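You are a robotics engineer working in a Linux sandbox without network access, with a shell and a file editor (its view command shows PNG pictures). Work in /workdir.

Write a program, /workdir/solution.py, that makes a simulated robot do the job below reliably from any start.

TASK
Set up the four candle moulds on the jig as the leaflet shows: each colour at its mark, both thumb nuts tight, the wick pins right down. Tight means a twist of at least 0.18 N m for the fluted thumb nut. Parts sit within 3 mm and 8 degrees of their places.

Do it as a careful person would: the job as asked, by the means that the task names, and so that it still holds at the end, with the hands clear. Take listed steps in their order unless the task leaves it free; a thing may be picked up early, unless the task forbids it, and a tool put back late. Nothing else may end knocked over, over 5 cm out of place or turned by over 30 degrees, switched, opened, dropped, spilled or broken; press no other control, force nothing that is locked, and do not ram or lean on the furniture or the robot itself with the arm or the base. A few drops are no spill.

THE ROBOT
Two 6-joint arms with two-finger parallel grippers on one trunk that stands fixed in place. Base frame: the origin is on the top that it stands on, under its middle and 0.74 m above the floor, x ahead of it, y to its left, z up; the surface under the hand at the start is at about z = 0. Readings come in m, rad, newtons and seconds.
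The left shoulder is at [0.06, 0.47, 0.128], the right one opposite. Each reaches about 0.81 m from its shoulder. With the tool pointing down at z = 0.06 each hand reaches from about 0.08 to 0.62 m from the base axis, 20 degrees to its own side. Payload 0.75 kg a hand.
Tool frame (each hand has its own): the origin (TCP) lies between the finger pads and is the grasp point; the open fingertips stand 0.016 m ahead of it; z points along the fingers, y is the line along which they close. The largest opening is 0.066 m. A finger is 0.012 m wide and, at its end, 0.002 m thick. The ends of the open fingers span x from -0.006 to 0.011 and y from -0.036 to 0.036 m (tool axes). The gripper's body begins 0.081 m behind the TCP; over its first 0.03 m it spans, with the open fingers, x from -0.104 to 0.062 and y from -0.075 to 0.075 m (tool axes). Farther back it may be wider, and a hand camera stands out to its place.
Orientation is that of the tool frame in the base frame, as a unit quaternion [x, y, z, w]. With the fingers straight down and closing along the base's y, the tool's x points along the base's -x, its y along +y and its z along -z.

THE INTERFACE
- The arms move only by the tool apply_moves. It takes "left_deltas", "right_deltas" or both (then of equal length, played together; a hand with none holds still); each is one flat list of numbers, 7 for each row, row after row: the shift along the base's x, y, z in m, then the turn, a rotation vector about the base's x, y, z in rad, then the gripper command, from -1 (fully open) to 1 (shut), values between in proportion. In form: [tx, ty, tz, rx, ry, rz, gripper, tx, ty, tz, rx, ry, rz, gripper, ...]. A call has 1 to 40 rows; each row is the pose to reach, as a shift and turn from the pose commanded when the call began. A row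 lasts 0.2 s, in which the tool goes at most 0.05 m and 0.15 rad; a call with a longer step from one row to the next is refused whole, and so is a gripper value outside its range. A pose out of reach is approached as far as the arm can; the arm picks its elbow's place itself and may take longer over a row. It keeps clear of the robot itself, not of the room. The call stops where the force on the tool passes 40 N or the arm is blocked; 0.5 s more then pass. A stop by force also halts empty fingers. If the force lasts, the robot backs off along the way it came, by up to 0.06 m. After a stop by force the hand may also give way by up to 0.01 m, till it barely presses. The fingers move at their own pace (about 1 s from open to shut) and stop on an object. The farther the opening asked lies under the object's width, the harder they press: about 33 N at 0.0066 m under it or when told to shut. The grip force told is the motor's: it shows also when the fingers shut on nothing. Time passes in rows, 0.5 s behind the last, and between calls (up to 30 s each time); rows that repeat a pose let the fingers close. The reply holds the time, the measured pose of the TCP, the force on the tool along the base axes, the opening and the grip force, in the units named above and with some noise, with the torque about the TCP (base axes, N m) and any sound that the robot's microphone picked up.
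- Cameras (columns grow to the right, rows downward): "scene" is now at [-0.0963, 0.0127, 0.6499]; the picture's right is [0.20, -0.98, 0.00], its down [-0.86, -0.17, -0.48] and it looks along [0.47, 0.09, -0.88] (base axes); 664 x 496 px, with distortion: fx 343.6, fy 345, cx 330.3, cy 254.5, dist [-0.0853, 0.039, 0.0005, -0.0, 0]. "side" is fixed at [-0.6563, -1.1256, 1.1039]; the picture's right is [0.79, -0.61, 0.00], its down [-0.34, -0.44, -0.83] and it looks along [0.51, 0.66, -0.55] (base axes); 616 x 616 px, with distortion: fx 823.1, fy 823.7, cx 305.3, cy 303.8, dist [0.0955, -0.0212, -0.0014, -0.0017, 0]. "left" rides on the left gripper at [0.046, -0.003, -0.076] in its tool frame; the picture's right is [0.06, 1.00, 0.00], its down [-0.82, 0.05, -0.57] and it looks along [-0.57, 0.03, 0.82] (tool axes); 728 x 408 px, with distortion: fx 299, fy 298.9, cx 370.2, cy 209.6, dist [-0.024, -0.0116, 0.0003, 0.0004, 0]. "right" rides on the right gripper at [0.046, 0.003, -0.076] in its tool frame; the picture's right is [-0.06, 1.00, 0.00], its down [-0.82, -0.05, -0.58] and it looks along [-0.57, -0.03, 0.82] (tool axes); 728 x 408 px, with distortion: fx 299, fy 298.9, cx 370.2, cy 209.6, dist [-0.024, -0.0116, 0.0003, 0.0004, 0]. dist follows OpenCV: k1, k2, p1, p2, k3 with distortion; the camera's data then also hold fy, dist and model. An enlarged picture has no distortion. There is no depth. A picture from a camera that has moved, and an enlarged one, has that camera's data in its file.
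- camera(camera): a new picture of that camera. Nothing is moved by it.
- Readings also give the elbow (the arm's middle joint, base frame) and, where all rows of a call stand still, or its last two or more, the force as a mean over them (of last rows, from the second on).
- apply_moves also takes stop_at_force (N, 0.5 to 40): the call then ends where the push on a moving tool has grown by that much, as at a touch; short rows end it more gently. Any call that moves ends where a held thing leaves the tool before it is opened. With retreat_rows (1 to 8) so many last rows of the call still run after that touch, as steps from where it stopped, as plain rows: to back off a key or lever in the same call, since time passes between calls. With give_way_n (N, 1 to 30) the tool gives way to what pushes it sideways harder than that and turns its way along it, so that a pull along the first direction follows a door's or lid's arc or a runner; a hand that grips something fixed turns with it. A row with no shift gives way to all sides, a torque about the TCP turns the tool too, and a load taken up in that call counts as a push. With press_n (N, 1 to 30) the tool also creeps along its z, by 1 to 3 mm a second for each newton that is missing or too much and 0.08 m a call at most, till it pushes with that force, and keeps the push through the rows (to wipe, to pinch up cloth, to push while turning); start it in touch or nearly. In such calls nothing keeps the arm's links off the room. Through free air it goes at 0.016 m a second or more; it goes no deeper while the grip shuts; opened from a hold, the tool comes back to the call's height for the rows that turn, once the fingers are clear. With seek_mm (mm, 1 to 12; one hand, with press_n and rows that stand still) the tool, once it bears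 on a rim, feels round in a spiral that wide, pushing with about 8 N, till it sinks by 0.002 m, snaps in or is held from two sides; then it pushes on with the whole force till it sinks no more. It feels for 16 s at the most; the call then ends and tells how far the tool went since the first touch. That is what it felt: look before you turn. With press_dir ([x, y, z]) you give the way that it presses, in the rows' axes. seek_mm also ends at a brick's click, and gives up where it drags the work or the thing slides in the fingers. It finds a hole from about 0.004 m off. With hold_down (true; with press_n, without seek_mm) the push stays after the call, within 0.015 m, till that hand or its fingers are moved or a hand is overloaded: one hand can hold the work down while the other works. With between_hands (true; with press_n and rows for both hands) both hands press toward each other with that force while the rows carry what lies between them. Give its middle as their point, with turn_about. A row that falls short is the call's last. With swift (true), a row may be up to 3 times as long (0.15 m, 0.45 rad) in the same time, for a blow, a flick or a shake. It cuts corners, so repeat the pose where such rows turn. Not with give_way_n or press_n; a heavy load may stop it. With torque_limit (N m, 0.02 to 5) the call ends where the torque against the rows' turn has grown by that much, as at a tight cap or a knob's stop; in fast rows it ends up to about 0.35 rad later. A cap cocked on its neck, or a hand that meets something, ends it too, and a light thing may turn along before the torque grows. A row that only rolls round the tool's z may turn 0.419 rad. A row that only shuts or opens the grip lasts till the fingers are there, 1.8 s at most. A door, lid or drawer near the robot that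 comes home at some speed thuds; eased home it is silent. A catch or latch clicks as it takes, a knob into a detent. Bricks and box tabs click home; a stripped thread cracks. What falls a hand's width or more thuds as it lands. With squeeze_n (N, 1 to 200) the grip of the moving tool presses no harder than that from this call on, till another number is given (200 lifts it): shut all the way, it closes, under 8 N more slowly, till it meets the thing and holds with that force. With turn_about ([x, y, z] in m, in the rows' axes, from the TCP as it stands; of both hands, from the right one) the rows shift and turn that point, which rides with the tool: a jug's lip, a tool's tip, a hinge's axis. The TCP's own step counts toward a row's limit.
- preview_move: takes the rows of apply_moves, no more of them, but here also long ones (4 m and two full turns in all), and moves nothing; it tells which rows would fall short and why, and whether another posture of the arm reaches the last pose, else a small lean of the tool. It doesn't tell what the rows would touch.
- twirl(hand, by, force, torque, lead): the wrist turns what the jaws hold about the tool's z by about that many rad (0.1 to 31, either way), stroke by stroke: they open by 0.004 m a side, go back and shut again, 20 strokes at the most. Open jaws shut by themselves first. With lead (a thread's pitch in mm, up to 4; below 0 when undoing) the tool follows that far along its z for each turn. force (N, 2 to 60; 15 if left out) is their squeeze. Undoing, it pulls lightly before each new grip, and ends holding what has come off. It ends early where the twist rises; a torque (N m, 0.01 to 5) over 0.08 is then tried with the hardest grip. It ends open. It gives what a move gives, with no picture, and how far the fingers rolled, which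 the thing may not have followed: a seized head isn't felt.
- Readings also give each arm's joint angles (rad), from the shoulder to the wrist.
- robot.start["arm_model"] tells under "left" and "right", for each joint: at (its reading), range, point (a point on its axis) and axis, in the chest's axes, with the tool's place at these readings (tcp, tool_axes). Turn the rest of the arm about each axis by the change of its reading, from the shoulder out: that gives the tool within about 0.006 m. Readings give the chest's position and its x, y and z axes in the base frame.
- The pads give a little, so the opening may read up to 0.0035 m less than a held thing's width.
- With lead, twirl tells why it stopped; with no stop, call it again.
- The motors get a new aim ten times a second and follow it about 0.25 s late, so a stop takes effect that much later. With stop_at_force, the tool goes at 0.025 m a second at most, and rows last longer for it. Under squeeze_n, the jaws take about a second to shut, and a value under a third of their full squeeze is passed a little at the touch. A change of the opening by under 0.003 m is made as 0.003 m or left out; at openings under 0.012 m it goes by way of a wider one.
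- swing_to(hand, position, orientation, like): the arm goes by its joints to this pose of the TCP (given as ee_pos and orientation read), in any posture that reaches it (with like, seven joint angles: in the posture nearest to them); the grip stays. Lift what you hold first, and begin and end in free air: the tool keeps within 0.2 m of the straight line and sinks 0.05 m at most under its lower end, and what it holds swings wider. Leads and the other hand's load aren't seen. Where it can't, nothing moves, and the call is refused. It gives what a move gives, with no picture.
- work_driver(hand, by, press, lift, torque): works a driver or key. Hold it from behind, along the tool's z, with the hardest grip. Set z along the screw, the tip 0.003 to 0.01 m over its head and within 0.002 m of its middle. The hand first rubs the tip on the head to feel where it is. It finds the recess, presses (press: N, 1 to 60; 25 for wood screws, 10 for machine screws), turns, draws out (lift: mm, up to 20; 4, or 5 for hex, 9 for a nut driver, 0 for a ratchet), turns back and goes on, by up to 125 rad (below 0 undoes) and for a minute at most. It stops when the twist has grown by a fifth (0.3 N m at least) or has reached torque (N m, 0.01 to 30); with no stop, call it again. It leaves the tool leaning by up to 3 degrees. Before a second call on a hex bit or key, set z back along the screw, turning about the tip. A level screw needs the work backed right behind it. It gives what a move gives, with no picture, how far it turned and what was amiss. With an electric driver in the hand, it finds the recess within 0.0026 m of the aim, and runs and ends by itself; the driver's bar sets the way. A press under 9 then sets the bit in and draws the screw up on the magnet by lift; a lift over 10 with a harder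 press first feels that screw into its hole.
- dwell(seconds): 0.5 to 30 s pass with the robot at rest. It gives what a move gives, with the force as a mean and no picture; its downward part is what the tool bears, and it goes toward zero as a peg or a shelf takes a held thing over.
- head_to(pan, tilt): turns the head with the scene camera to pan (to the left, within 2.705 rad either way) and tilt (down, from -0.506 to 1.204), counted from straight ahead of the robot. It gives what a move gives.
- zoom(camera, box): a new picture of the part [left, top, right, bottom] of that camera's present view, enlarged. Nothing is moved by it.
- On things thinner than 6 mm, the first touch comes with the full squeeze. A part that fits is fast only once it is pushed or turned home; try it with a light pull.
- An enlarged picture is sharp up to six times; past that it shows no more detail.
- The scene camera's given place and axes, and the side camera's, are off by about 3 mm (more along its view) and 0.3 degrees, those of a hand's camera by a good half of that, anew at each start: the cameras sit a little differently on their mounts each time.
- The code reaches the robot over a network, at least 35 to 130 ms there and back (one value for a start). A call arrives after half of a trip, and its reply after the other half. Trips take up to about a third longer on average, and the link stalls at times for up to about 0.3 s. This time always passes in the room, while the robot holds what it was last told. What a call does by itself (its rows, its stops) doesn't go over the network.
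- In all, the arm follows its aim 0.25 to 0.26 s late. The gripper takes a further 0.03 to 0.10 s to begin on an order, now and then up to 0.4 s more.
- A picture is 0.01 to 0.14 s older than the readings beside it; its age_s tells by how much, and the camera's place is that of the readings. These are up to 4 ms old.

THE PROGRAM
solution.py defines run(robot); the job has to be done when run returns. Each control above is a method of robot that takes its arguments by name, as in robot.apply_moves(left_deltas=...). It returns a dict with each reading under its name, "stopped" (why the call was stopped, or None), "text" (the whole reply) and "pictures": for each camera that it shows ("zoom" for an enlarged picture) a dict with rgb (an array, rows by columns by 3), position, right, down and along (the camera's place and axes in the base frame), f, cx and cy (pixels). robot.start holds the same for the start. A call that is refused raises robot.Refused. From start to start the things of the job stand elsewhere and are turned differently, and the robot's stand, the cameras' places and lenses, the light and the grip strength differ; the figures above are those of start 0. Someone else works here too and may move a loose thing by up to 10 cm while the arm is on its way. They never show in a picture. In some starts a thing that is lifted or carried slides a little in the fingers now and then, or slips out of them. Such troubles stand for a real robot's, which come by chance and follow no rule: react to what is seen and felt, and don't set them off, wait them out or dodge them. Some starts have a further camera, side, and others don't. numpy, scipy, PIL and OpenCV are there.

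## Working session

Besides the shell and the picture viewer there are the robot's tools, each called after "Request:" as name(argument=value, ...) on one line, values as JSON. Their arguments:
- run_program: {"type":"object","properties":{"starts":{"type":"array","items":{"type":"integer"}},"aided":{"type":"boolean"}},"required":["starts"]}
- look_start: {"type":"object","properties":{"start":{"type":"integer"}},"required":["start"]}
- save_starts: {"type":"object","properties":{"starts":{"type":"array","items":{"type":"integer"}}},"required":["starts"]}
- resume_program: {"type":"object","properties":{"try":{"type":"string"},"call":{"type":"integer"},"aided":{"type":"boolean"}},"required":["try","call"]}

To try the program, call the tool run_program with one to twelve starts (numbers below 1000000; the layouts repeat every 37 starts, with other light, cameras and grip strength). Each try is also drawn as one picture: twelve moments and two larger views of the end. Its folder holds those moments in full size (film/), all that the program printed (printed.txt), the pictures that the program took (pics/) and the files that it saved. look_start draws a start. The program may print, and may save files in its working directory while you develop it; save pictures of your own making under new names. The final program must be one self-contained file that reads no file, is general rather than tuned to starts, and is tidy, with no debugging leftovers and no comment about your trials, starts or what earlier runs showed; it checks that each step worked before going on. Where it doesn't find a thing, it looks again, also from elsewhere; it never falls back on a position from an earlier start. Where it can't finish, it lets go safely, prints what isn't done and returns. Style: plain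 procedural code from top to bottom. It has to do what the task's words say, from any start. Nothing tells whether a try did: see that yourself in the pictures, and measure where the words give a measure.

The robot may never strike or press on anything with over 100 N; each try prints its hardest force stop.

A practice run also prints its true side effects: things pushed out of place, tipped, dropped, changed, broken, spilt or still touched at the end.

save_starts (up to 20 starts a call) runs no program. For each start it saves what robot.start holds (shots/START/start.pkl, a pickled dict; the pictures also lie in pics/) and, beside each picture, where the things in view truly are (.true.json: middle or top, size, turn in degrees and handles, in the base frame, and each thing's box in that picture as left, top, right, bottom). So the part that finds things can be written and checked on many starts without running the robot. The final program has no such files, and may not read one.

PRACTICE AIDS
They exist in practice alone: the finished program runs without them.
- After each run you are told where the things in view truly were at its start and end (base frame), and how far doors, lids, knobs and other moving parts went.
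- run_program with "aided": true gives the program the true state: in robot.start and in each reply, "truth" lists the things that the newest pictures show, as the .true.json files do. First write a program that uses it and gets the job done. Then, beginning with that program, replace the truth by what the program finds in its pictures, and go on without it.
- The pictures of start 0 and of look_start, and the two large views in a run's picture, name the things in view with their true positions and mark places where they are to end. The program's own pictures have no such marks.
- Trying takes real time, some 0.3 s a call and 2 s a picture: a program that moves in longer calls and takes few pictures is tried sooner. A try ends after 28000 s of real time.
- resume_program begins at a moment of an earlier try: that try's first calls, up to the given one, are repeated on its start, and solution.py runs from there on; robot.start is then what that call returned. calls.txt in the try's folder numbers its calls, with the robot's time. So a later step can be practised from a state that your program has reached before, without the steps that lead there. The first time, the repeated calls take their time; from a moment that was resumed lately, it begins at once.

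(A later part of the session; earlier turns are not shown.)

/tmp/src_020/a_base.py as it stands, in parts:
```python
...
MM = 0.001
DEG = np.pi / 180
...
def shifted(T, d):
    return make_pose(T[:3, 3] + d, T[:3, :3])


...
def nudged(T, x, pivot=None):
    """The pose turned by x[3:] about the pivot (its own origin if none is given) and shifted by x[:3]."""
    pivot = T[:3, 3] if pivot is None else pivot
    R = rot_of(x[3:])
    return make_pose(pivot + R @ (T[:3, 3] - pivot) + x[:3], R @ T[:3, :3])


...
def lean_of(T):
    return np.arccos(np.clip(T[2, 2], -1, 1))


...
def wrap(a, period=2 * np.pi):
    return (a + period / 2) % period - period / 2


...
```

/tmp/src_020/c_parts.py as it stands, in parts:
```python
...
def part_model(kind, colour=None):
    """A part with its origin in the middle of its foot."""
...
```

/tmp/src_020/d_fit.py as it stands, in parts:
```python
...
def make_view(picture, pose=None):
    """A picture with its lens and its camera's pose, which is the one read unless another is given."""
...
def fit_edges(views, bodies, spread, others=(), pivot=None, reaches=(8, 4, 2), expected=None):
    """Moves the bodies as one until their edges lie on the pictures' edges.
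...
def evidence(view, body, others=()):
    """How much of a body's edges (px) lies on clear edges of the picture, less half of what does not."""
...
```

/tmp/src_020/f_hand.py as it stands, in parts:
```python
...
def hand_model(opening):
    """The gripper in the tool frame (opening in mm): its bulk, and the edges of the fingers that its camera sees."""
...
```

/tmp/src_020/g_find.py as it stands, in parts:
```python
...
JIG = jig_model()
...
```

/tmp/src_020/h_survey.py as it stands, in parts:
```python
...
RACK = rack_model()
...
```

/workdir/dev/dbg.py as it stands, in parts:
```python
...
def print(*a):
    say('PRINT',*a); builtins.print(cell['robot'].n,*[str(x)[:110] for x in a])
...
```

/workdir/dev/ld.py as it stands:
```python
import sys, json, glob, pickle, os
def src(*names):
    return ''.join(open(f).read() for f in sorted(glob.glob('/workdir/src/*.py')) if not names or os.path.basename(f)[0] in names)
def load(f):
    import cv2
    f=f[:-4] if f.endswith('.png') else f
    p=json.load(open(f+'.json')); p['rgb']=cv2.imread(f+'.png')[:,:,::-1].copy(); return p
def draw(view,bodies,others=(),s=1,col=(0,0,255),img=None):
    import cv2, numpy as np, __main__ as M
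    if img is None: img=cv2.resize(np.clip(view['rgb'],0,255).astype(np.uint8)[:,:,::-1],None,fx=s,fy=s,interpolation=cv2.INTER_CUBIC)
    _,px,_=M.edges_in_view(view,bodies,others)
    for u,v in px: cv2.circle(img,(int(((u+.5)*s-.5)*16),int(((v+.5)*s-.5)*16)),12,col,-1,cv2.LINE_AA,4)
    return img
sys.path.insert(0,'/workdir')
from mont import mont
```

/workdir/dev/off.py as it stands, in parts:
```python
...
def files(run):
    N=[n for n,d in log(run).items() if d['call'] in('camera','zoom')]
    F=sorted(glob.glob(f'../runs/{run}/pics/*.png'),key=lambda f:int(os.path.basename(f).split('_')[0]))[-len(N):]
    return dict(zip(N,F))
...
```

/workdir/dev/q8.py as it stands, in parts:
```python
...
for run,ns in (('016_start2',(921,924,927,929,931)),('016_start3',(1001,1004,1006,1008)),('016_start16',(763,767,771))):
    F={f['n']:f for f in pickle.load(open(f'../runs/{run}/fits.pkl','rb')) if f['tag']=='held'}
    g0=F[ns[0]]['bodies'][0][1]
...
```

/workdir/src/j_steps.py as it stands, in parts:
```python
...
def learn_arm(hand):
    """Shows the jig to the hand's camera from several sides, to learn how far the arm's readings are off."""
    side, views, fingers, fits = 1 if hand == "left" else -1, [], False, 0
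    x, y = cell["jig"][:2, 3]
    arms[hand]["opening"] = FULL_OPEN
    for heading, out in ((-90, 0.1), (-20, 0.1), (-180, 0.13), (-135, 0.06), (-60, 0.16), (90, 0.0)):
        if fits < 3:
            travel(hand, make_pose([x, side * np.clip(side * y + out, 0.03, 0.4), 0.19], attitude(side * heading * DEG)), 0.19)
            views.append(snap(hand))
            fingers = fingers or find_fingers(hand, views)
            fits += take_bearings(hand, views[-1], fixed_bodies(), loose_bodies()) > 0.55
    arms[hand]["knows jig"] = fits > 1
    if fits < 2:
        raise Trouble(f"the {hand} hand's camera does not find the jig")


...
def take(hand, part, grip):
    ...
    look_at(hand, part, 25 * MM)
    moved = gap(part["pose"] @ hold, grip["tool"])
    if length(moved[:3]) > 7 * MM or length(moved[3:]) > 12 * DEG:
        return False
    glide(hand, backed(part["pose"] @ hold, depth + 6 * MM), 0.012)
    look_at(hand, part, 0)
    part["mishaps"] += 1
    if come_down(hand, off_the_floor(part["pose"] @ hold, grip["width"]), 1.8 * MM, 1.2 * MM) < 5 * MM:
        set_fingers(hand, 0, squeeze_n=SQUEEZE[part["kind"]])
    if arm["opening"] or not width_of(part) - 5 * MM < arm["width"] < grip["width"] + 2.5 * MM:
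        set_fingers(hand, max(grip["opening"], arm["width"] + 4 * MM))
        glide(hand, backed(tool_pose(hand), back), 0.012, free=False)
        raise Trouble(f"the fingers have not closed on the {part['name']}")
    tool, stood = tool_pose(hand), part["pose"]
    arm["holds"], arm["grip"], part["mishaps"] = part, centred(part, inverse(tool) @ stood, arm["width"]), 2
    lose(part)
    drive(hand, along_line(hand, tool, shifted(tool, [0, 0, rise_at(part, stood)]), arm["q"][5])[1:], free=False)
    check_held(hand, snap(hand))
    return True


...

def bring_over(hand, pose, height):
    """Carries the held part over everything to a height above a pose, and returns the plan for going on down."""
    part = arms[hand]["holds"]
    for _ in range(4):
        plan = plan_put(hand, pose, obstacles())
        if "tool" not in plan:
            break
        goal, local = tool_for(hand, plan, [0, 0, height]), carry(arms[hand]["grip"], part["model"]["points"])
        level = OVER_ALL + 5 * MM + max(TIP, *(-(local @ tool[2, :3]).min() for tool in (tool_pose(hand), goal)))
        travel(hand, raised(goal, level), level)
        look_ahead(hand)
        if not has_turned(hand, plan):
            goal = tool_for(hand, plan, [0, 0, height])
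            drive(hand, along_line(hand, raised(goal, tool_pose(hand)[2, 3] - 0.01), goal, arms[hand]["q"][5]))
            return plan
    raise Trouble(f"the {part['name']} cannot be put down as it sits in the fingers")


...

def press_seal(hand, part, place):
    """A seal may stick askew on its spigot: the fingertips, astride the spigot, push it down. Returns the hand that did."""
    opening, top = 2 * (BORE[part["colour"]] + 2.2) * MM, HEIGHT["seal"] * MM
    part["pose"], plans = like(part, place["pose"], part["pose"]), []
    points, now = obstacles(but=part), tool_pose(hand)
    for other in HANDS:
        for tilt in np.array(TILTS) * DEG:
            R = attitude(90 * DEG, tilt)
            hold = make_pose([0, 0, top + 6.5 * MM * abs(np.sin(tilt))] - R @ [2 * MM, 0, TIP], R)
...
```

View /workdir/pics/a.png

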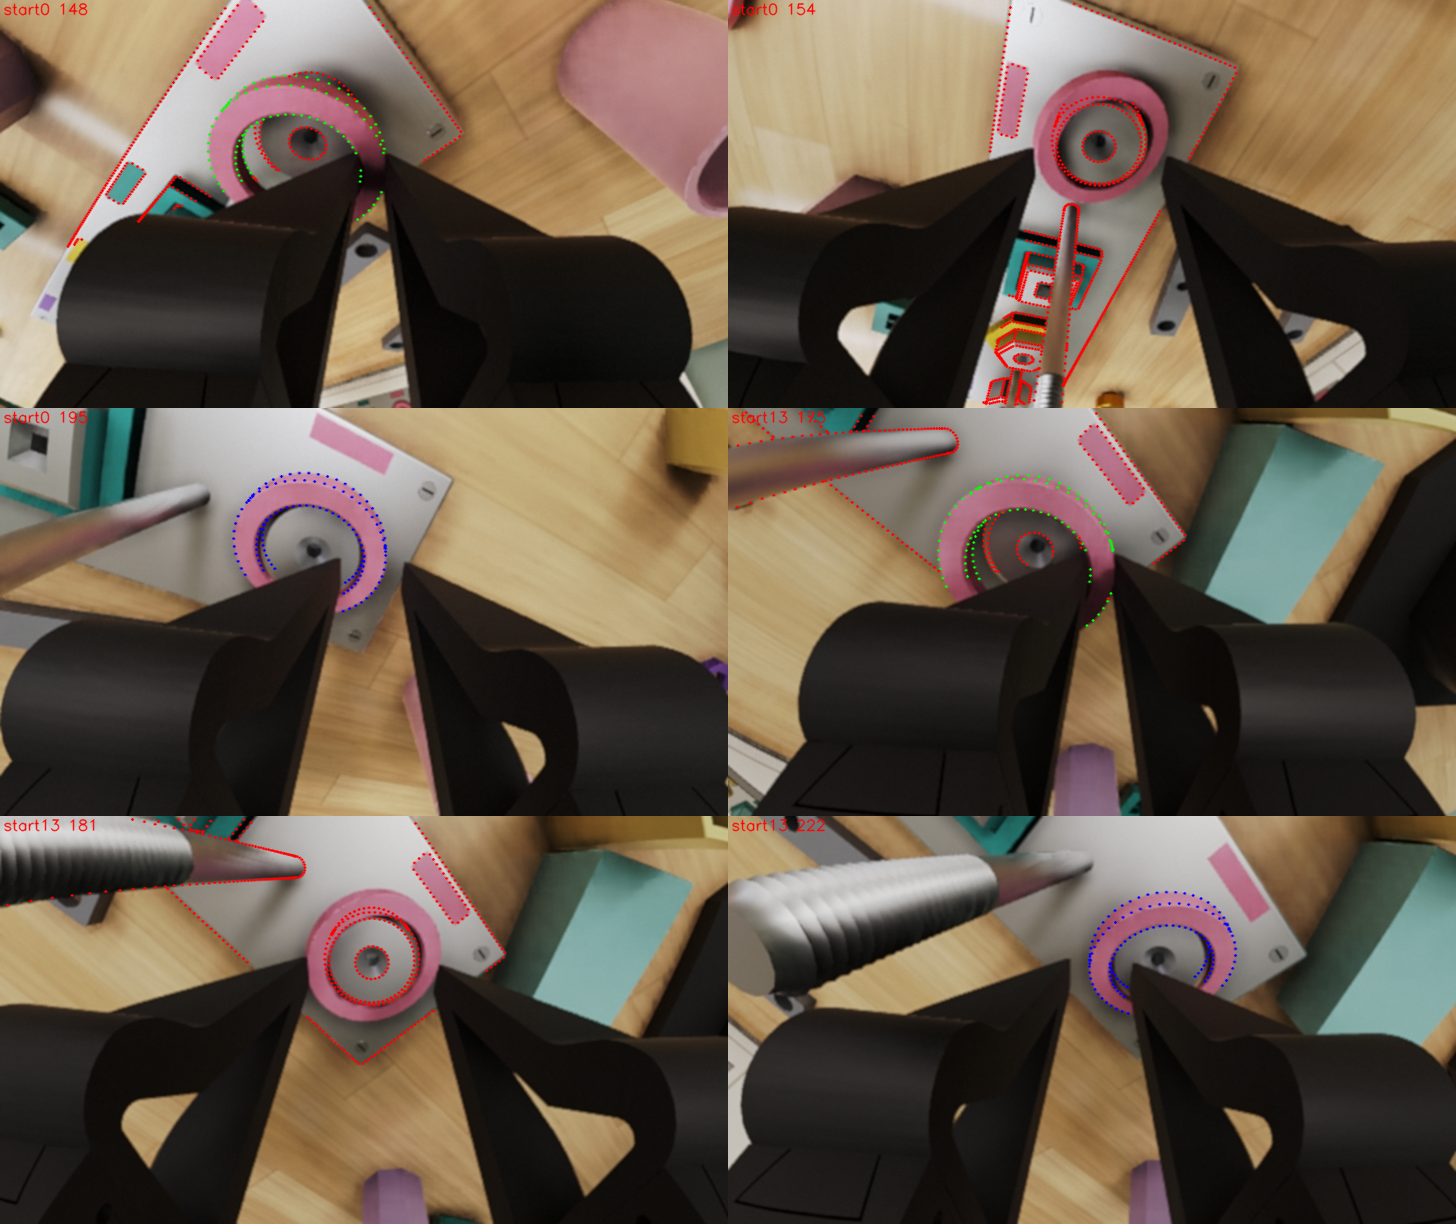

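```bash
cd /workdir/dev; cat ../src/d_fit.py | sed -n 1,200p; cat ../src/i_plan.py
```

```text
# ---------------------------------------------------------------- pictures and model fitting

def make_view(picture, pose=None):
    """A picture with its lens and its camera's pose, which is the one read unless another is given."""
    u, _, vt = np.linalg.svd(np.c_[picture["right"], picture["down"], picture["along"]])
    read = make_pose(picture["position"], u @ vt)
    return {"rgb": np.asarray(picture["rgb"], np.float32), "read": read, "pose": read if pose is None else pose,
            "f": np.array([picture["f"], picture.get("fy", picture["f"])]),
            "centre": np.array([picture["cx"], picture["cy"]]),
            "dist": np.array(picture.get("dist", np.zeros(5)), float), "cache": {}}


def project(view, points):
    """Pixels of points of the base frame; those behind the camera land far outside the picture."""
    local = carry(inverse(view["pose"]), points)
    xy = local[..., :2] / np.maximum(local[..., 2:], 1e-4)
    x, y = xy[..., 0], xy[..., 1]
    r2 = np.minimum(x * x + y * y, 3.0)
    k1, k2, p1, p2 = view["dist"][:4]
    s = 1 + k1 * r2 + k2 * r2 * r2
    bent = np.stack([x * s + 2 * p1 * x * y + p2 * (r2 + 2 * x * x), y * s + p1 * (r2 + 2 * y * y) + 2 * p2 * x * y], -1)
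    return bent * view["f"] + view["centre"]


def onto_level(view, pixels, z):
    """Where the rays through these pixels meet the level z."""
    K = np.array([[view["f"][0], 0, view["centre"][0]], [0, view["f"][1], view["centre"][1]], [0, 0, 1]])
    xy = cv2.undistortPoints(np.array(pixels, float).reshape(-1, 1, 2), K, view["dist"])[:, 0]
    rays = np.c_[xy, np.ones(len(xy))] @ view["pose"][:3, :3].T
    eye = view["pose"][:3, 3]
    return eye + rays * (z - eye[2]) / np.minimum(rays[:, 2:], -1e-3)


def in_frame(view, pixels, margin=3):
    size = np.array(view["rgb"].shape[1::-1])
    return ((pixels > margin) & (pixels < size - 1 - margin)).all(-1)


def span_inside(planes, points, rays):
    """The stretch of each ray (0 at its point, 1 at the eye) that lies inside a convex body."""
    rate = rays @ planes[:, :3].T
    t = (planes[:, 3] - points @ planes[:, :3].T) / np.where(np.abs(rate) < 1e-12, 1e-12, rate)
    return np.where(rate < -1e-12, t, -9).max(1), np.where(rate >= -1e-12, t, 9).min(1)


def unhidden(eye, points, bodies):
    """Which points the eye sees past the bodies, each a (model, pose)."""
    seen = np.ones(len(points), bool)
    for model, pose in bodies:
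        back = inverse(pose)
        for planes, hole in model["solids"]:
            index = np.flatnonzero(seen)
            local = carry(back, points[index])
            rays = carry(back, eye) - local
            first, last = span_inside(planes, local, rays)
            first, last = np.maximum(first, 0), np.minimum(last, 1)
            blocked = last > first
            if hole is not None and blocked.any():
                into, out = span_inside(hole, local, rays)
                blocked &= (into > first) | (out < last)
            seen[index[blocked]] = False
    return seen


def outline(model, pose, eye):
    """Points and tangents of a model's edges in the base frame, with its cylinders' outlines as the eye sees them."""
    points, tangents = [model["points"]], [model["tangents"]]
    local = carry(inverse(pose), eye)
    for x, y, r, z0, z1 in model["barrels"]:
        toward = np.arctan2(local[1] - y, local[0] - x)
        spread = np.arccos(min(1, r / max(1e-6, np.hypot(local[0] - x, local[1] - y))))
        count = max(2, int((z1 - z0) / (2.17 * MM)))
        z = z0 + (z1 - z0) * (np.arange(count) + 0.75) / (count + 0.5)
        for a in (toward - spread, toward + spread):
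            points.append(np.c_[np.full(count, x + r * np.cos(a)), np.full(count, y + r * np.sin(a)), z])
            tangents.append(np.tile([0, 0, 1.0], (count, 1)))
    return carry(pose, np.vstack(points)), np.vstack(tangents) @ pose[:3, :3].T


def showing(model, pose, eye):
    """The edges that make a step in a picture: of a black thing, only those that have no more of it behind them."""
    points, tangents = outline(model, pose, eye)
    shows = unhidden(eye, 2 * points - eye, [(model, pose)] if model["black"] else [])
    return points[shows], tangents[shows]


def edges_in_view(view, bodies, others=()):
    """The visible edge points of the bodies: in space, in pixels, and their normals in the picture."""
    eye = view["pose"][:3, 3]
    points, tangents = map(np.vstack, zip(*(showing(model, pose, eye) for model, pose in bodies)))
    index = np.flatnonzero(in_frame(view, project(view, points)))
    index = index[unhidden(eye, points[index], list(bodies) + list(others))]
    points = points[index]
    pixels = project(view, points)
    along = project(view, points + 1e-4 * tangents[index]) - pixels
    along /= length(along)[:, None] + 1e-12
    return points, pixels, np.c_[-along[:, 1], along[:, 0]]


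def smoothed(view, sigma):
    if sigma not in view["cache"]:
        view["cache"][sigma] = cv2.GaussianBlur(40 * np.log(view["rgb"] + 40), (0, 0), sigma)
    return view["cache"][sigma]


def sample(image, pixels):
    return cv2.remap(image, pixels.astype(np.float32), None, cv2.INTER_LINEAR, borderMode=cv2.BORDER_REPLICATE)


def edge_peaks(view, pixels, normals, reach):
    """Across each edge point, the places (px) and the strengths of the colour steps within reach."""
    offsets = np.arange(-np.ceil(reach) - 2, np.ceil(reach) + 2.5)
    across = pixels[:, None] + offsets[None, :, None] * normals[:, None]
    along = np.c_[normals[:, 1], -normals[:, 0]][:, None]
    profile = sum(sample(smoothed(view, 0.8), across + k * along) for k in (-2, -1, 0, 1, 2)) / 5
    step = length(profile[:, 2:] - profile[:, :-2]) / 2
    a, b, c = step[:, :-2], step[:, 1:-1], step[:, 2:]
    peak = (b >= a) & (b > c)
    place = offsets[2:-2] + np.where(peak, 0.5 * (a - c) / np.minimum(a - 2 * b + c, -1e-6), 0)
    return place, np.where(peak, b * b / (b * b + 1.2 ** 2), 0)


def pixel_rates(view, points, normals, pivot):
    """How far each edge point moves along its normal (px) for each shift of its body and turn about the pivot."""
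    here = project(view, points)
    rate = np.stack([((project(view, points + 1e-5 * e) - here) * normals).sum(1) for e in np.eye(3)], 1) / 1e-5
    return np.c_[rate, np.cross(points - pivot, rate)]


def fit_edges(views, bodies, spread, others=(), pivot=None, reaches=(8, 4, 2), expected=None):
    """Moves the bodies as one until their edges lie on the pictures' edges.

    spread gives how far they may be off (shift, then turn about the pivot) from where they are, or from where the
    motion expected puts them. Returns the motion, the share of edge points that found an edge, and the covariance.
    """
    pivot = bodies[0][1][:3, 3] if pivot is None else pivot
    prior = np.diag(1 / np.square(spread)) if np.ndim(spread) == 1 else np.linalg.inv(spread)
    anchor = make_pose(pivot) if expected is None else expected @ make_pose(pivot)
    motion, share, weight = np.eye(4), 0.0, prior
    for reach in reaches:
        moved = [(model, motion @ pose) for model, pose in bodies]
        found = [edges_in_view(view, moved, others) for view in views]
        found = [(view,) + f for view, f in zip(views, found) if len(f[0]) > 3]
        if not found:
            return motion, 0.0, np.linalg.inv(prior)
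        centre = carry(motion, pivot)
        J = np.vstack([pixel_rates(view, points, normals, centre) for view, points, _, normals in found])
        peaks = [edge_peaks(view, pixels, normals, reach) for view, _, pixels, normals in found]
        place, strength = np.vstack([p[0] for p in peaks]), np.vstack([p[1] for p in peaks])
        off, x = gap(motion @ make_pose(pivot), anchor), np.zeros(6)
        for width in np.geomspace(reach / 2, max(0.6, reach / 5), 6):
            fit = strength * np.exp(-0.5 * np.square((place - (J @ x)[:, None]) / width))
            w = fit.sum(1) / (fit.sum(1) + 0.25) / max(1.0, width) ** 2 / 4
            aim = (fit * place).sum(1) / (fit.sum(1) + 1e-9)
            weight = J.T @ (J * w[:, None]) + prior
            x = np.linalg.solve(weight, J.T @ (w * aim) - prior @ off)
        share = np.mean(((np.abs(place - (J @ x)[:, None]) < 1.2) * strength).max(1) > 0.25)
        motion = nudged(motion, x, centre)
    return motion, share, np.linalg.inv(weight)


def evidence(view, body, others=()):
    """How much of a body's edges (px) lies on clear edges of the picture, less half of what does not."""
    _, pixels, normals = edges_in_view(view, [body], others)
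    if len(pixels) < 4:
        return 0.0
    stretch = np.minimum(cKDTree(pixels).query(pixels, 2)[0][:, 1], 8)
    place, strength = edge_peaks(view, pixels, normals, 2)
    return float(stretch @ (1.5 * (np.exp(-0.5 * np.square(place / 1.2)) * strength).max(1) - 0.5))


def edge_energy(view, sigma):
    """For each pixel, its colour gradient as a doubled-angle vector that saturates at clear edges."""
    if ("energy", sigma) not in view["cache"]:
        image = smoothed(view, sigma)
        gx, gy = cv2.Sobel(image, -1, 1, 0, scale=sigma / 8), cv2.Sobel(image, -1, 0, 1, scale=sigma / 8)
        xx, yy, xy = (gx * gx).sum(2), (gy * gy).sum(2), (gx * gy).sum(2)
        view["cache"]["energy", sigma] = np.dstack([xx - yy, 2 * xy]) / (xx + yy + 2.5 ** 2)[..., None]
    return view["cache"]["energy", sigma]


def best_shift(view, pixels, normals, reach, sigma):
    """The shift in the picture (px, up to reach) that lays these edge points best on edges, and how well."""
    energy = np.pad(edge_energy(view, sigma), ((reach, reach), (reach, reach), (0, 0)))
    doubled = np.c_[normals[:, 0] ** 2 - normals[:, 1] ** 2, 2 * normals[:, 0] * normals[:, 1]].astype(np.float32)
    stride, size = max(1, int(sigma)), 2 * reach + 1
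    score = np.zeros(energy[:size:stride, :size:stride, 0].shape, np.float32)
    for (u, v), d in zip(np.rint(pixels).astype(int), doubled):
        score += np.maximum(energy[v:v + size:stride, u:u + size:stride] @ d, 0)
    row, column = np.unravel_index(score.argmax(), score.shape)
    return np.array([column, row]) * stride - reach, score.max() / max(len(pixels), 20)


# ---------------------------------------------------------------- choosing hand, grip and way

PINCH_Z = {"seal": 5.5, "tube": 56, "cap": 10, "bar": 5.5, "nut": 10.5, "pin": 100}
TIPS_Z = {"seal": 2.0, "tube": 42, "cap": 4.5, "bar": 1.2, "nut": 3, "pin": 92.5}
MOUTH_Z = {"seal": SPIGOT_TOP, "tube": SPIGOT_TOP, "cap": 94, "bar": STUD_TOP, "nut": STUD_TOP, "pin": 111}
TILTS = (0, 8, -8, 16, -16, 24, -24, 32, -32)
PIN_TILTS = (0, 8, -8, 16, 24, -48, -56)
ODD_TILTS = tuple(sorted(range(-144, 145, 8), key=abs))
OVER_ALL = 0.16
TOO_COSTLY, HOPELESS = 45.0, 1000.0

failed_grips = []


def width_of(part):
    """What lies between the pads; a seal would squash, so it is taken by its wall."""
    wall = {"tube": 3.3, "cap": 4.9}.get(part["kind"])
    return MM * (2 * (BORE[part["colour"]] + wall) if wall else {"seal": 8, "bar": 20, "nut": 28.8, "pin": 17.6}[part["kind"]])


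def offset_of(part):
    """How far from a part's axis the fingers meet."""
    return (BORE[part["colour"]] + 4) * MM if part["kind"] == "seal" else 0.0


def hold_of(part, twist, tilt, cant, side):
    """A grip, as the tool's pose in the part's own frame, with the lowest corner of the fingertips at its proper height."""
    kind = part["kind"]
    R = attitude(twist + (0 if kind == "bar" else 90 * DEG), tilt, cant)
    room = (PINCH_Z[kind] - TIPS_Z[kind] - 7 * abs(np.sin(tilt))) * MM - (width_of(part) / 2 + 4 * MM) * abs(np.sin(cant))
    depth = np.clip(room / max(np.cos(tilt), 0.01), 4 * MM if abs(tilt) > 36 * DEG else -1, TIP)
    return make_pose([0, 0, PINCH_Z[kind] * MM] - R @ [1.5 * MM, side * offset_of(part), TIP - depth], R)


def styles_for(part, pose, onto_jig):
    """The twists (onto the corners), tilts, cants and sides that a part may be held with.

    A pin goes onto the jig only at tilts at which the hand's camera sees its point.
    """
    kind, odd = part["kind"], not stands(pose)
    tilts = PIN_TILTS if kind == "pin" and onto_jig else ODD_TILTS if odd and not onto_jig else TILTS
    cants = (0, 10, -10, 16, -16) if kind == "bar" and not onto_jig else (0,)
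    twists = (0, 30) if odd and part["colour"] == "yellow" and kind != "seal" else (0,)
    return [(twist * DEG, tilt * DEG, cant * DEG, side) for twist in twists for cant in cants for tilt in tilts
            for side in ((1, -1) if kind == "seal" else (0,))]


def look_alikes(part, pose):
    """The poses in which a part fills the same space."""
    ends = [pose, flipped(part, pose)] if part["kind"] in REVERSIBLE and pose[2, 2] < 0.8 else [pose]
    return [spun(end, spin) for end in ends for spin in np.arange(0, 2 * np.pi - 0.01, period_of(part) or 15 * DEG)]


def obstacles(but=None):
    """Points on everything that the hand must not touch."""
    ring = np.c_[np.cos(np.arange(0, 6.28, 0.1)), np.sin(np.arange(0, 6.28, 0.1)), np.zeros(63)]
    columns = [(SHOULDER[hand] * [1, 1, 0], radius, top) for hand in HANDS for radius, top in ((0.105, 0.025), (0.075, 0.17))]
    columns.append((np.zeros(3), 0.042, 0.07))
    points = [foot + ring * radius + [0, 0, z] for foot, radius, top in columns for z in np.arange(top, 0, -0.02)]
    points += [centre + ring[::3] * 0.026 for centre in MAST]
    bodies = all_bodies(but)
    return np.vstack(points + [cell["big things"]] + [outline(model, pose, np.array([0, 0, 1.0]))[0] for model, pose in bodies])


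def around(points, pose):
    """The obstacles that matter for a grip on a part at a pose; the spigot that it sits on does not."""
    distance = length(points[:, :2] - pose[:2, 3])
    at_station = stands(pose) and any(length(place["pose"][:2, 3] - pose[:2, 3]) < 4 * MM for place in places)
    return points[(distance < 0.3) & ((distance > 0.032 * at_station) | (points[:, 2] > (SPIGOT_TOP + 1) * MM))]


def floor_at(points):
    """The height of the table, or of the jig's plate, under each point."""
    return PLATE_TOP * MM * (np.abs(carry(inverse(cell["jig"]), points)[..., :2]) < [0.046, 0.171]).all(-1)


def fingertips(tool, opening):
    return carry(tool, [[x * MM, side * (opening / 2 + 2 * MM), TIP] for x in (-4, 8.5) for side in (-1, 1)])


def off_the_floor(tool, opening):
    """The tool drawn back along its fingers until their tips are clear of the floor."""
    tips = fingertips(tool, opening)
    lack = max((floor_at(tips) + 1.0 * MM - tips[:, 2]).max(), 0)
    return shifted(tool, tool[:3, 2] * lack / tool[2, 2])


def clearance(tool, opening, points):
    """How far the hand stays from the points, and all but its fingertips from the table."""
    model, local = hand_model(round(opening / MM)), carry(inverse(tool), points)
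    local = local[(np.abs(local - [-0.025, 0, -0.1]) < [0.11, 0.1, 0.14]).all(1)]
    gaps = [(local @ planes[:, :3].T - planes[:, 3]).max(1).min() for planes, _ in model["solids"] if len(local)]
    return min(gaps + [carry(tool, model["corners"])[:, 2].min(), 0.02])


def crowding(tool, width, points):
    """A cost for how near the hand comes to other things with a thing of that width, and the opening to come and go with."""
    poses, options = (tool, shifted(tool, [0, 0, 0.025]), shifted(tool, -0.03 * tool[:3, 2])), []
    for spare, price in ((12 * MM, 0), (7 * MM, 1.5)):
        room = min(clearance(pose, min(width + spare, FULL_OPEN), points) for pose in poses)
        options.append((price + 8 * ramp(room, 10 * MM, 0) ** 2 + 3 * max(0, -room / MM), min(width + spare, FULL_OPEN)))
        if room > 6 * MM:
            break
    return min(options)


def strain(hand, tool, rise, bound=HOPELESS):
    """A cost that grows as the tool slants, and as its pose, or the one above it, comes near the arm's limits."""
    slant = np.square(np.arcsin(np.clip(tool[2, :2], -1, 1)) / [14 * DEG, 7 * DEG]).sum() / 2
    wrist = tool[:3, 3] - WRIST_TO_TCP * tool[:3, 2]
    behind_mast = wrist[0] < 0 and wrist[1] * np.sign(SHOULDER[hand][1]) < 0.1
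    if tool[2, 2] > -np.cos(63 * DEG) or abs(tool[2, 1]) > 0.55 or slant > bound or behind_mast or margin_of(backward(hand, tool)) < -0.25:
        return HOPELESS
    low, high = joints_for(hand, tool), joints_for(hand, shifted(tool, [0, 0, rise]))
    if min(margin_of(low), margin_of(high)) < 0:
        return HOPELESS
    elbow = 6 * ramp(high[2], 1.2, LOWEST[2]) ** 2 + 6 * ramp(max(low[2], high[2]), 2.55, HIGHEST[2]) ** 2
    failures = sum(other == hand and length(gap(tool, failed) / [0.02, 0.02, 0.02, 0.3, 0.3, 0.3]) < 1 for other, failed in failed_grips)
    return slant + elbow + 3 * ramp(abs(low[5]), 2.7, HIGHEST[5]) + 0.1 * abs(low[5]) + abs(low[3]) + 12 * failures


def rise_at(part, pose):
    """How far a part has to go straight up to be clear of where it is."""
    if stands(pose) and pose[2, 3] > 10 * MM:
        return max(MOUTH_Z[part["kind"]] * MM - pose[2, 3], 5 * MM) + 12 * MM
    return RACK_TOP * MM + 5 * MM if stands(pose) and part["kind"] == "pin" else 0.025


def best_grip(hand, part, pose, hold, width, points, bound=HOPELESS):
    """The best way for a hand to have a part in this hold at a pose, or at one that looks the same."""
    best, rise, poses = {"cost": HOPELESS}, rise_at(part, pose), look_alikes(part, pose)
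    for least, index in sorted((strain(hand, other @ hold, rise, bound), index) for index, other in enumerate(poses)):
        if least < min(bound, best["cost"], TOO_COSTLY):
            tool = off_the_floor(poses[index] @ hold, width + 7 * MM)
            drawn = length(tool[:3, 3] - (poses[index] @ hold)[:3, 3])
            depth = TIP - carry(inverse(tool) @ poses[index], [0, 0, PINCH_Z[part["kind"]] * MM])[2]
            cost, opening = crowding(tool, width, around(points, pose))
            cost += least + 8 * np.clip(min(3 * MM - depth, drawn - 0.5 * MM) / MM, 0, None)
            if cost < min(best["cost"], TOO_COSTLY):
                best = {"cost": cost, "pose": poses[index], "tool": tool, "width": width, "opening": opening}
    return best


def best_leg(part, start, target, points, bound, takes):
    """The best way, if it costs less than the bound, for one hand to take a part from a pose to a target.

    takes keeps the grips at that pose from one target to the next.
    """
    best = {"cost": bound}
    for style in styles_for(part, start, "kind" in target):
        for hand in HANDS:
            width = width_of(part) / np.cos(style[0])
            if (hand, style) not in takes:
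                takes[hand, style] = best_grip(hand, part, start, hold_of(part, *style), width, points, best["cost"])
            take = takes[hand, style]
            if take["cost"] < best["cost"]:
                hold = inverse(take["pose"]) @ take["tool"]
                put = best_grip(hand, part, target["pose"], hold, width, points, best["cost"] - take["cost"])
                if take["cost"] + put["cost"] < best["cost"]:
                    best = {"cost": take["cost"] + put["cost"], "part": part, "hand": hand, "take": take, "to": target}
    return best


def free_spots(radius, points, middle=None):
    """Bare places on the table, those first that both hands reach best, or that are nearest to a middle."""
    grid = np.stack(np.meshgrid(np.arange(0.04, 0.56, 0.015), np.arange(-0.6, 0.6, 0.015), [0.0]), -1).reshape(-1, 3)
    room = cKDTree(points[points[:, 2] < 0.14][:, :2]).query(grid[:, :2])[0] - radius
    far = np.max([length((grid - SHOULDER[hand])[:, :2]) for hand in HANDS], 0) if middle is None else length((grid - middle)[:, :2])
    order, spots = np.argsort(far + 1.5 * np.maximum(0.045 - room, 0)), []
    for index in order[(room[order] > 0.014) & (floor_at(grid[order]) == 0)]:
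        if len(spots) < 4 and all(length(grid[index] - other) > 0.04 for other in spots):
            spots.append(grid[index])
    return spots


def standing_stopovers(part, points, middle=None):
    """Bare places where a part can be stood to change hands or grips."""
    yaws = np.linspace(0, period_of(part), 3 if period_of(part) > 1 else 1, False)
    spots = [] if part["kind"] == "pin" else free_spots(length(part["model"]["points"][:, :2]).max(), points, middle)
    return [{"pose": make_pose(point, rot_z(yaw)), "rest": make_pose(point, rot_z(yaw)), "price": 0} for point in spots for yaw in yaws]


def leaning_stopovers(part, points, middle=None):
    """Ways to put down a part that cannot be stood: when let go, a long one sinks onto its side and a flat one onto its foot."""
    long, stopovers = part["kind"] in ("tube", "pin"), []
    for point in free_spots(radius_of(part["model"]) + 10 * MM, points, middle):
        for yaw in np.arange(0, 360, 45) * DEG:
            leans = (90, 70, 55) if long else (0, 35, 55, 68, 78)
            poses = [resting(part, make_pose([0, 0, 0], rot_z(yaw) @ rot_y(lean * DEG) @ rot_z(90 * DEG)), point) for lean in leans]
            stopovers += [{"pose": pose, "rest": poses[0] if long else make_pose(point), "price": 8 * long + ((lean - leans[0]) / 20) ** 2}
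                          for lean, pose in zip(leans, poses) if lean]
    return stopovers


def plan_move(part, place):
    """The next move toward a place: straight there, or to a stopover if that is far better.

    A pin stops over in another mould, other parts on the table.
    """
    points, takes = obstacles(but=part), {}
    best = best_leg(part, part["pose"], place, points, HOPELESS, takes)
    detour = 5 + 10 * part["stopovers"]
    moulds = [other for other in places if other["kind"] == part["kind"] == "pin" and other["part"] is None and other is not place]
    for worth, stopovers in ((2, lambda: moulds + standing_stopovers(part, points)), (40, lambda: leaning_stopovers(part, points))):
        onwards = {}
        for stopover in stopovers() if best["cost"] > detour + worth else []:
            extra, rest = detour + stopover.get("price", 0), stopover.get("rest", stopover["pose"])
            leg = best_leg(part, part["pose"], stopover, points, best["cost"] - extra, takes)
            if "hand" in leg:
                if rest.tobytes() not in onwards:
                    onwards[rest.tobytes()] = best_leg(part, rest, place, points, min(best["cost"] - extra, 2 * TOO_COSTLY), {})["cost"]
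                cost = leg["cost"] + extra + onwards[rest.tobytes()]
                best = min(best, dict(leg, cost=cost), key=lambda move: move["cost"])
    return best


def next_move(kind):
    """The best move toward one of the empty places for a kind of part; a part that lies on the jig goes first.

    The pins go first to the moulds farthest from their rack, so that the nearer ones can serve as stopovers.
    """
    empty = [place for place in places if place["kind"] == kind and place["part"] is None]
    spare = [part for part in loose_parts() if part["kind"] == kind and part["pose"] is not None]
    strays = [part for part in spare if floor_at(middle_of(*body_of(part))) > 0]
    if kind == "pin":
        order = sorted((place for place in places if place["kind"] == kind),
                       key=lambda place: -length(place["pose"][:2, 3] - cell.get("rack", np.eye(4))[:2, 3]))
        first = [place["part"] for place in order].index(None)
        empty, spare = [order[first]], [place["part"] for place in order[first:] if place["part"]] + spare
    best = {"cost": HOPELESS}
    for choice in (strays, spare):
        if best["cost"] > 100:
            for place in empty:
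                for part in choice:
                    if part["colour"] == place["colour"] and best["cost"] > 4:
                        best = min(best, plan_move(part, place), key=lambda move: move["cost"])
    return best


def clearing_move(kind):
    """A move that takes another part from beside one that no hand gets at."""
    best = {"cost": HOPELESS}
    known = [part for part in loose_parts() if part["pose"] is not None]
    for other in known:
        middle, points, takes = middle_of(*body_of(other)), obstacles(), {}
        if any(part is not other and part["kind"] == kind and near([body_of(part)], middle, 0.07) for part in known):
            for stopover in standing_stopovers(other, points):
                leg = best_leg(other, other["pose"], stopover, obstacles(but=other), HOPELESS, takes)
                best = min(best, dict(leg, cost=leg["cost"] + 20 * other["stopovers"]), key=lambda move: move["cost"])
    return best
```

```bash
cd /workdir/dev; cat > s1.py <<'E'
exec(open("off.py").read())
import re
def model_of(n,w):
    return JIG if n[0]=='jig' else RACK if n[0]=='rack' else hand_model(round(w*1000)) if n[0]=='hand' else part_model(*n)
rows=[]
for run in sorted(glob.glob('../runs/020_*')):
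    run=os.path.basename(run); FT=pickle.load(open(f'../runs/{run}/fits.pkl','rb'))
    lines=open(f'../runs/{run}/out.txt').read().split('\n')
    for i,l in enumerate(lines):
        if ' set_fingers ' in l and ' 14.00 w' in l:
            head=[float(re.search(r'head (\S+)',x).group(1)) for x in lines[:i] if 'bring_over' in x and 'head' in x][-1]
            foot=[x for x in lines[:i] if 'check_held' in x and 'foot' in x][-1]; fy=float(re.search(r'foot \[\s*(\S+)\s+(\S+)',foot).group(2))
            nxt=[x for x in lines[i:] if 'take_bearings' in x][0]; n=int(nxt.split()[0])
            f=[f for f in FT if f['n']==n and f['tag']=='bear'][0]
            name,T=f['others'][0]; m=part_model(*name)
            v=make_view(load(files(run)[n]),f['pose']); O=[(model_of(a,f['width']),P) for a,P in f['bodies']+f['others'][1:]]
            t0=time.time(); best=[]
            for z,lean in ((0,0),(6,0),(16,0),(6,10),(11,15),(15,8)):
                for a in (np.arange(0,360,60) if lean else [0]):
                    g=nudged(shifted(T,[0,0,z*MM]),np.r_[0,0,0,lean*DEG*np.sin(a*DEG),-lean*DEG*np.cos(a*DEG),0])
                    mo,sh,_=fit_edges([v],[(m,g)],[1.5*MM,1.5*MM,4*MM,6*DEG,6*DEG,2*DEG],O,None,(6,4,3,2,2))
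                    best.append((evidence(v,(m,mo@g),O),sh,mo@g))
            e,sh,P=max(best,key=lambda b:b[0])
            high=np.arctan2(-P[1,2],-P[0,2])/DEG
            pinch=wrap((head+90*(-1 if fy>0 else 1))*DEG)/DEG
            pr=[x for x in lines[i:] if 'press_seal' in x][0]; j=lines.index(pr)
            Fz=[float(re.search(r'F \[[^,]+,[^,]+,([^\]]+)\]',x).group(1)) for x in lines[i:j] if ' glide ' in x and ' F [' in x]
            print(run[4:],n,name[1],'share %.2f'%sh,'off',(P[:3,3]-T[:3,3])*1000,'lean %.0f high %.0f pinch %.0f'%(lean_of(P)/DEG,high,pinch),'raised' in pr,np.round(Fz),'%.1fs'%(time.time()-t0))
E
python3 s1.py
```

```text
Traceback (most recent call last):
  File "/workdir/dev/s1.py", line 17, in <module>
    t0=time.time(); best=[]
       ^^^^
NameError: name 'time' is not defined. Did you forget to import 'time'?
```

```bash
cd /workdir/dev; sed -i 's/^import re$/import re,time/' s1.py; python3 s1.py
```

```text
start0 49 teal share 0.92 off [-0.68 -0.39  0.49] lean 1 high 69 pinch -0 False [ 0.  5. 13. -6.] 0.3s
start0 87 yellow share 0.81 off [ 0.05  0.42 10.36] lean 15 high -177 pinch 29 False [-8.  6. 14. -7.] 0.3s
start0 154 pink share 0.71 off [ 0.1   0.68 11.23] lean 19 high 178 pinch 45 True [12.] 0.3s
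start0 345 purple share 0.90 off [ 0.39  0.49 -0.71] lean 5 high 72 pinch 135 False [ 5. 21. -8.  5. 23. -8.] 0.3s
start1 51 teal share 0.79 off [-0.27 -0.49 10.35] lean 18 high 180 pinch -0 False [-2.  5. 17. -7.] 0.3s
start1 89 yellow share 0.90 off [-0.63 -0.1   0.23] lean 0 high -43 pinch 30 False [-0.  4.  9. -7.] 0.3s
start1 138 purple share 0.94 off [ 0.29 -0.33 -0.33] lean 4 high 81 pinch 0 False [-2.  5. 17. -8.] 0.3s
start1 184 pink share 0.92 off [0.1  0.1  1.23] lean 2 high 77 pinch 1 False [ 5. 20. -7.  5. 24. -6.] 0.3s
start10 49 pink share 0.92 off [-0.2   0.3   1.99] lean 4 high -141 pinch 136 False [-2.  6. 29. -8.] 0.3s
start10 76 yellow share 0.86 off [-0.32  0.46  0.17] lean 1 high -41 pinch 30 False [-7.  5. 23. -8.] 0.3s
start10 119 purple share 0.88 off [ 0.27  0.73 -0.07] lean 1 high 169 pinch 0 False [-3.  5. 17. -7.] 0.3s
start10 180 teal share 0.85 off [-0.01 -0.45  9.43] lean 17 high 175 pinch 0 False [-0.  8. 23. -8.] 0.3s
start12 45 teal share 0.79 off [0.17 0.09 9.64] lean 21 high 178 pinch 0 False [-2.  4. 16. -6.] 0.3s
start12 70 yellow share 0.95 off [-0.52 -0.03  0.31] lean 3 high 65 pinch 30 False [ 4. 17. -6.] 0.3s
start12 131 purple share 0.92 off [ 0.37  0.01 -0.47] lean 3 high 92 pinch -0 False [-1.  5. 20. -7.] 0.3s
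start12 178 pink share 0.77 off [-0.39  0.06  0.27] lean 5 high 49 pinch 136 False [-0.  5. 20. -7.] 0.3s
start13 48 teal share 0.83 off [ 0.06 -0.06  9.32] lean 18 high 179 pinch 0 False [-3.  6. 25. -7.] 0.3s
start13 77 yellow share 0.90 off [0.51 0.84 0.33] lean 1 high -107 pinch 30 False [-1.  5. 22. -8.] 0.3s
start13 105 purple share 0.90 off [ 0.57 -0.03  0.85] lean 1 high 137 pinch -44 False [ 5. 18. -7.] 0.3s
start13 181 pink share 0.76 off [-0.23  0.13 10.2 ] lean 17 high -86 pinch 136 True [1. 6.] 0.3s
start15 53 teal share 0.76 off [-0.37 -0.74  9.8 ] lean 18 high 178 pinch -0 False [-1.  1. 16. -7.] 0.3s
start15 90 yellow share 0.97 off [0.39 0.3  0.31] lean 0 high -9 pinch 30 False [-1.  5. 14. -6.] 0.3s
start15 137 purple share 0.84 off [-0.06  0.32 10.22] lean 15 high 137 pinch -1 False [-1.  5. 18. -6.] 0.3s
start15 190 pink share 0.79 off [-0.29 -0.12 11.44] lean 16 high -151 pinch 136 False [ 1.  5. 15. -8.] 0.3s
start17 50 teal share 0.96 off [-0.83 -0.17  0.09] lean 1 high 143 pinch 0 False [-2.  5. 15. -6.] 0.3s
start17 88 yellow share 0.94 off [-0.43 -0.24  0.19] lean 0 high -35 pinch 30 False [-3.  5. 15. -6.] 0.3s
start17 152 purple share 0.96 off [ 0.46 -0.05 -0.13] lean 4 high 76 pinch -1 False [-1.  5. 19. -7.] 0.3s
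start17 199 pink share 0.86 off [0.09 0.94 0.57] lean 3 high -71 pinch 1 False [ 5. 20. -6.] 0.3s
start18 65 teal share 0.89 off [-0.5  -0.65  0.17] lean 1 high 88 pinch -0 False [ 1.  4. 16. -7.] 0.3s
start18 102 yellow share 0.89 off [-0.56  0.11  0.5 ] lean 0 high -15 pinch 30 False [-1.  4. 19. -6.] 0.3s
start18 149 pink share 0.80 off [-0.4   0.27 -0.04] lean 4 high 31 pinch 136 False [ 0.  4. 16. -8.] 0.3s
start18 198 purple share 0.80 off [ 0.21  0.19 10.01] lean 15 high -21 pinch -1 False [-1.  5. 20. -8.] 0.3s
start19 70 teal share 0.95 off [-0.49 -0.18  0.14] lean 0 high -169 pinch -0 False [-1.  4. 19. -7.] 0.3s
start19 96 yellow share 0.83 off [ 0.1   0.54 11.44] lean 17 high 179 pinch 29 False [-3.  6. 17. -6.] 0.3s
start19 157 pink share 0.80 off [-0.76  0.01  8.98] lean 13 high 164 pinch 136 False [ 0.  5. 19. -7.] 0.3s
start19 205 purple share 0.93 off [-0.24  0.39  0.12] lean 0 high 176 pinch -1 False [-0.  4. 16. -7.] 0.3s
start3 54 pink share 0.64 off [ 0.76 -0.23 10.22] lean 14 high -79 pinch 31 False [ 6. 21. -7.  5. 24. -7.] 0.3s
start3 96 teal share 0.73 off [ 0.75 -0.21 11.01] lean 7 high -174 pinch 0 False [-1.  5. 17. -7.] 0.3s
start3 123 yellow share 0.88 off [ 0.12  0.48 10.47] lean 16 high 31 pinch 30 False [-3.  7. 17. -7.] 0.3s
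start3 187 purple share 0.88 off [-0.5   0.43  0.63] lean 1 high 155 pinch -45 False [-2.  5. 21. -8.] 0.3s
start6 46 pink share 0.83 off [0.5  0.43 0.08] lean 4 high -73 pinch 0 False [ 5. 35. -8.] 0.3s
start6 76 teal share 0.95 off [0.01 0.08 0.41] lean 1 high -19 pinch 0 False [ 6. 22. -7.] 0.3s
start6 106 yellow share 0.85 off [ 0.1   0.09 -0.19] lean 1 high -62 pinch 30 False [-2.  5. 25. -8.] 0.3s
start6 132 purple share 0.88 off [ 0.21 -0.05 -0.77] lean 4 high 94 pinch -1 False [-2.  5. 17. -7.] 0.3s
start9 49 pink share 0.88 off [-0.3  -0.14  0.65] lean 2 high 73 pinch -135 False [ 5. 17. -6.] 0.3s
start9 78 teal share 0.96 off [ 0.24 -0.06  0.61] lean 0 high 131 pinch 0 False [-2.  5. 19. -7.] 0.3s
start9 136 purple share 0.96 off [ 0.37  0.27 -0.22] lean 4 high 84 pinch -0 False [-1.  6. 24. -8.] 0.3s
start9 171 yellow share 0.86 off [-0.11  0.69 11.94] lean 18 high -176 pinch 31 False [-1.  5.  7. -6.] 0.3s
```

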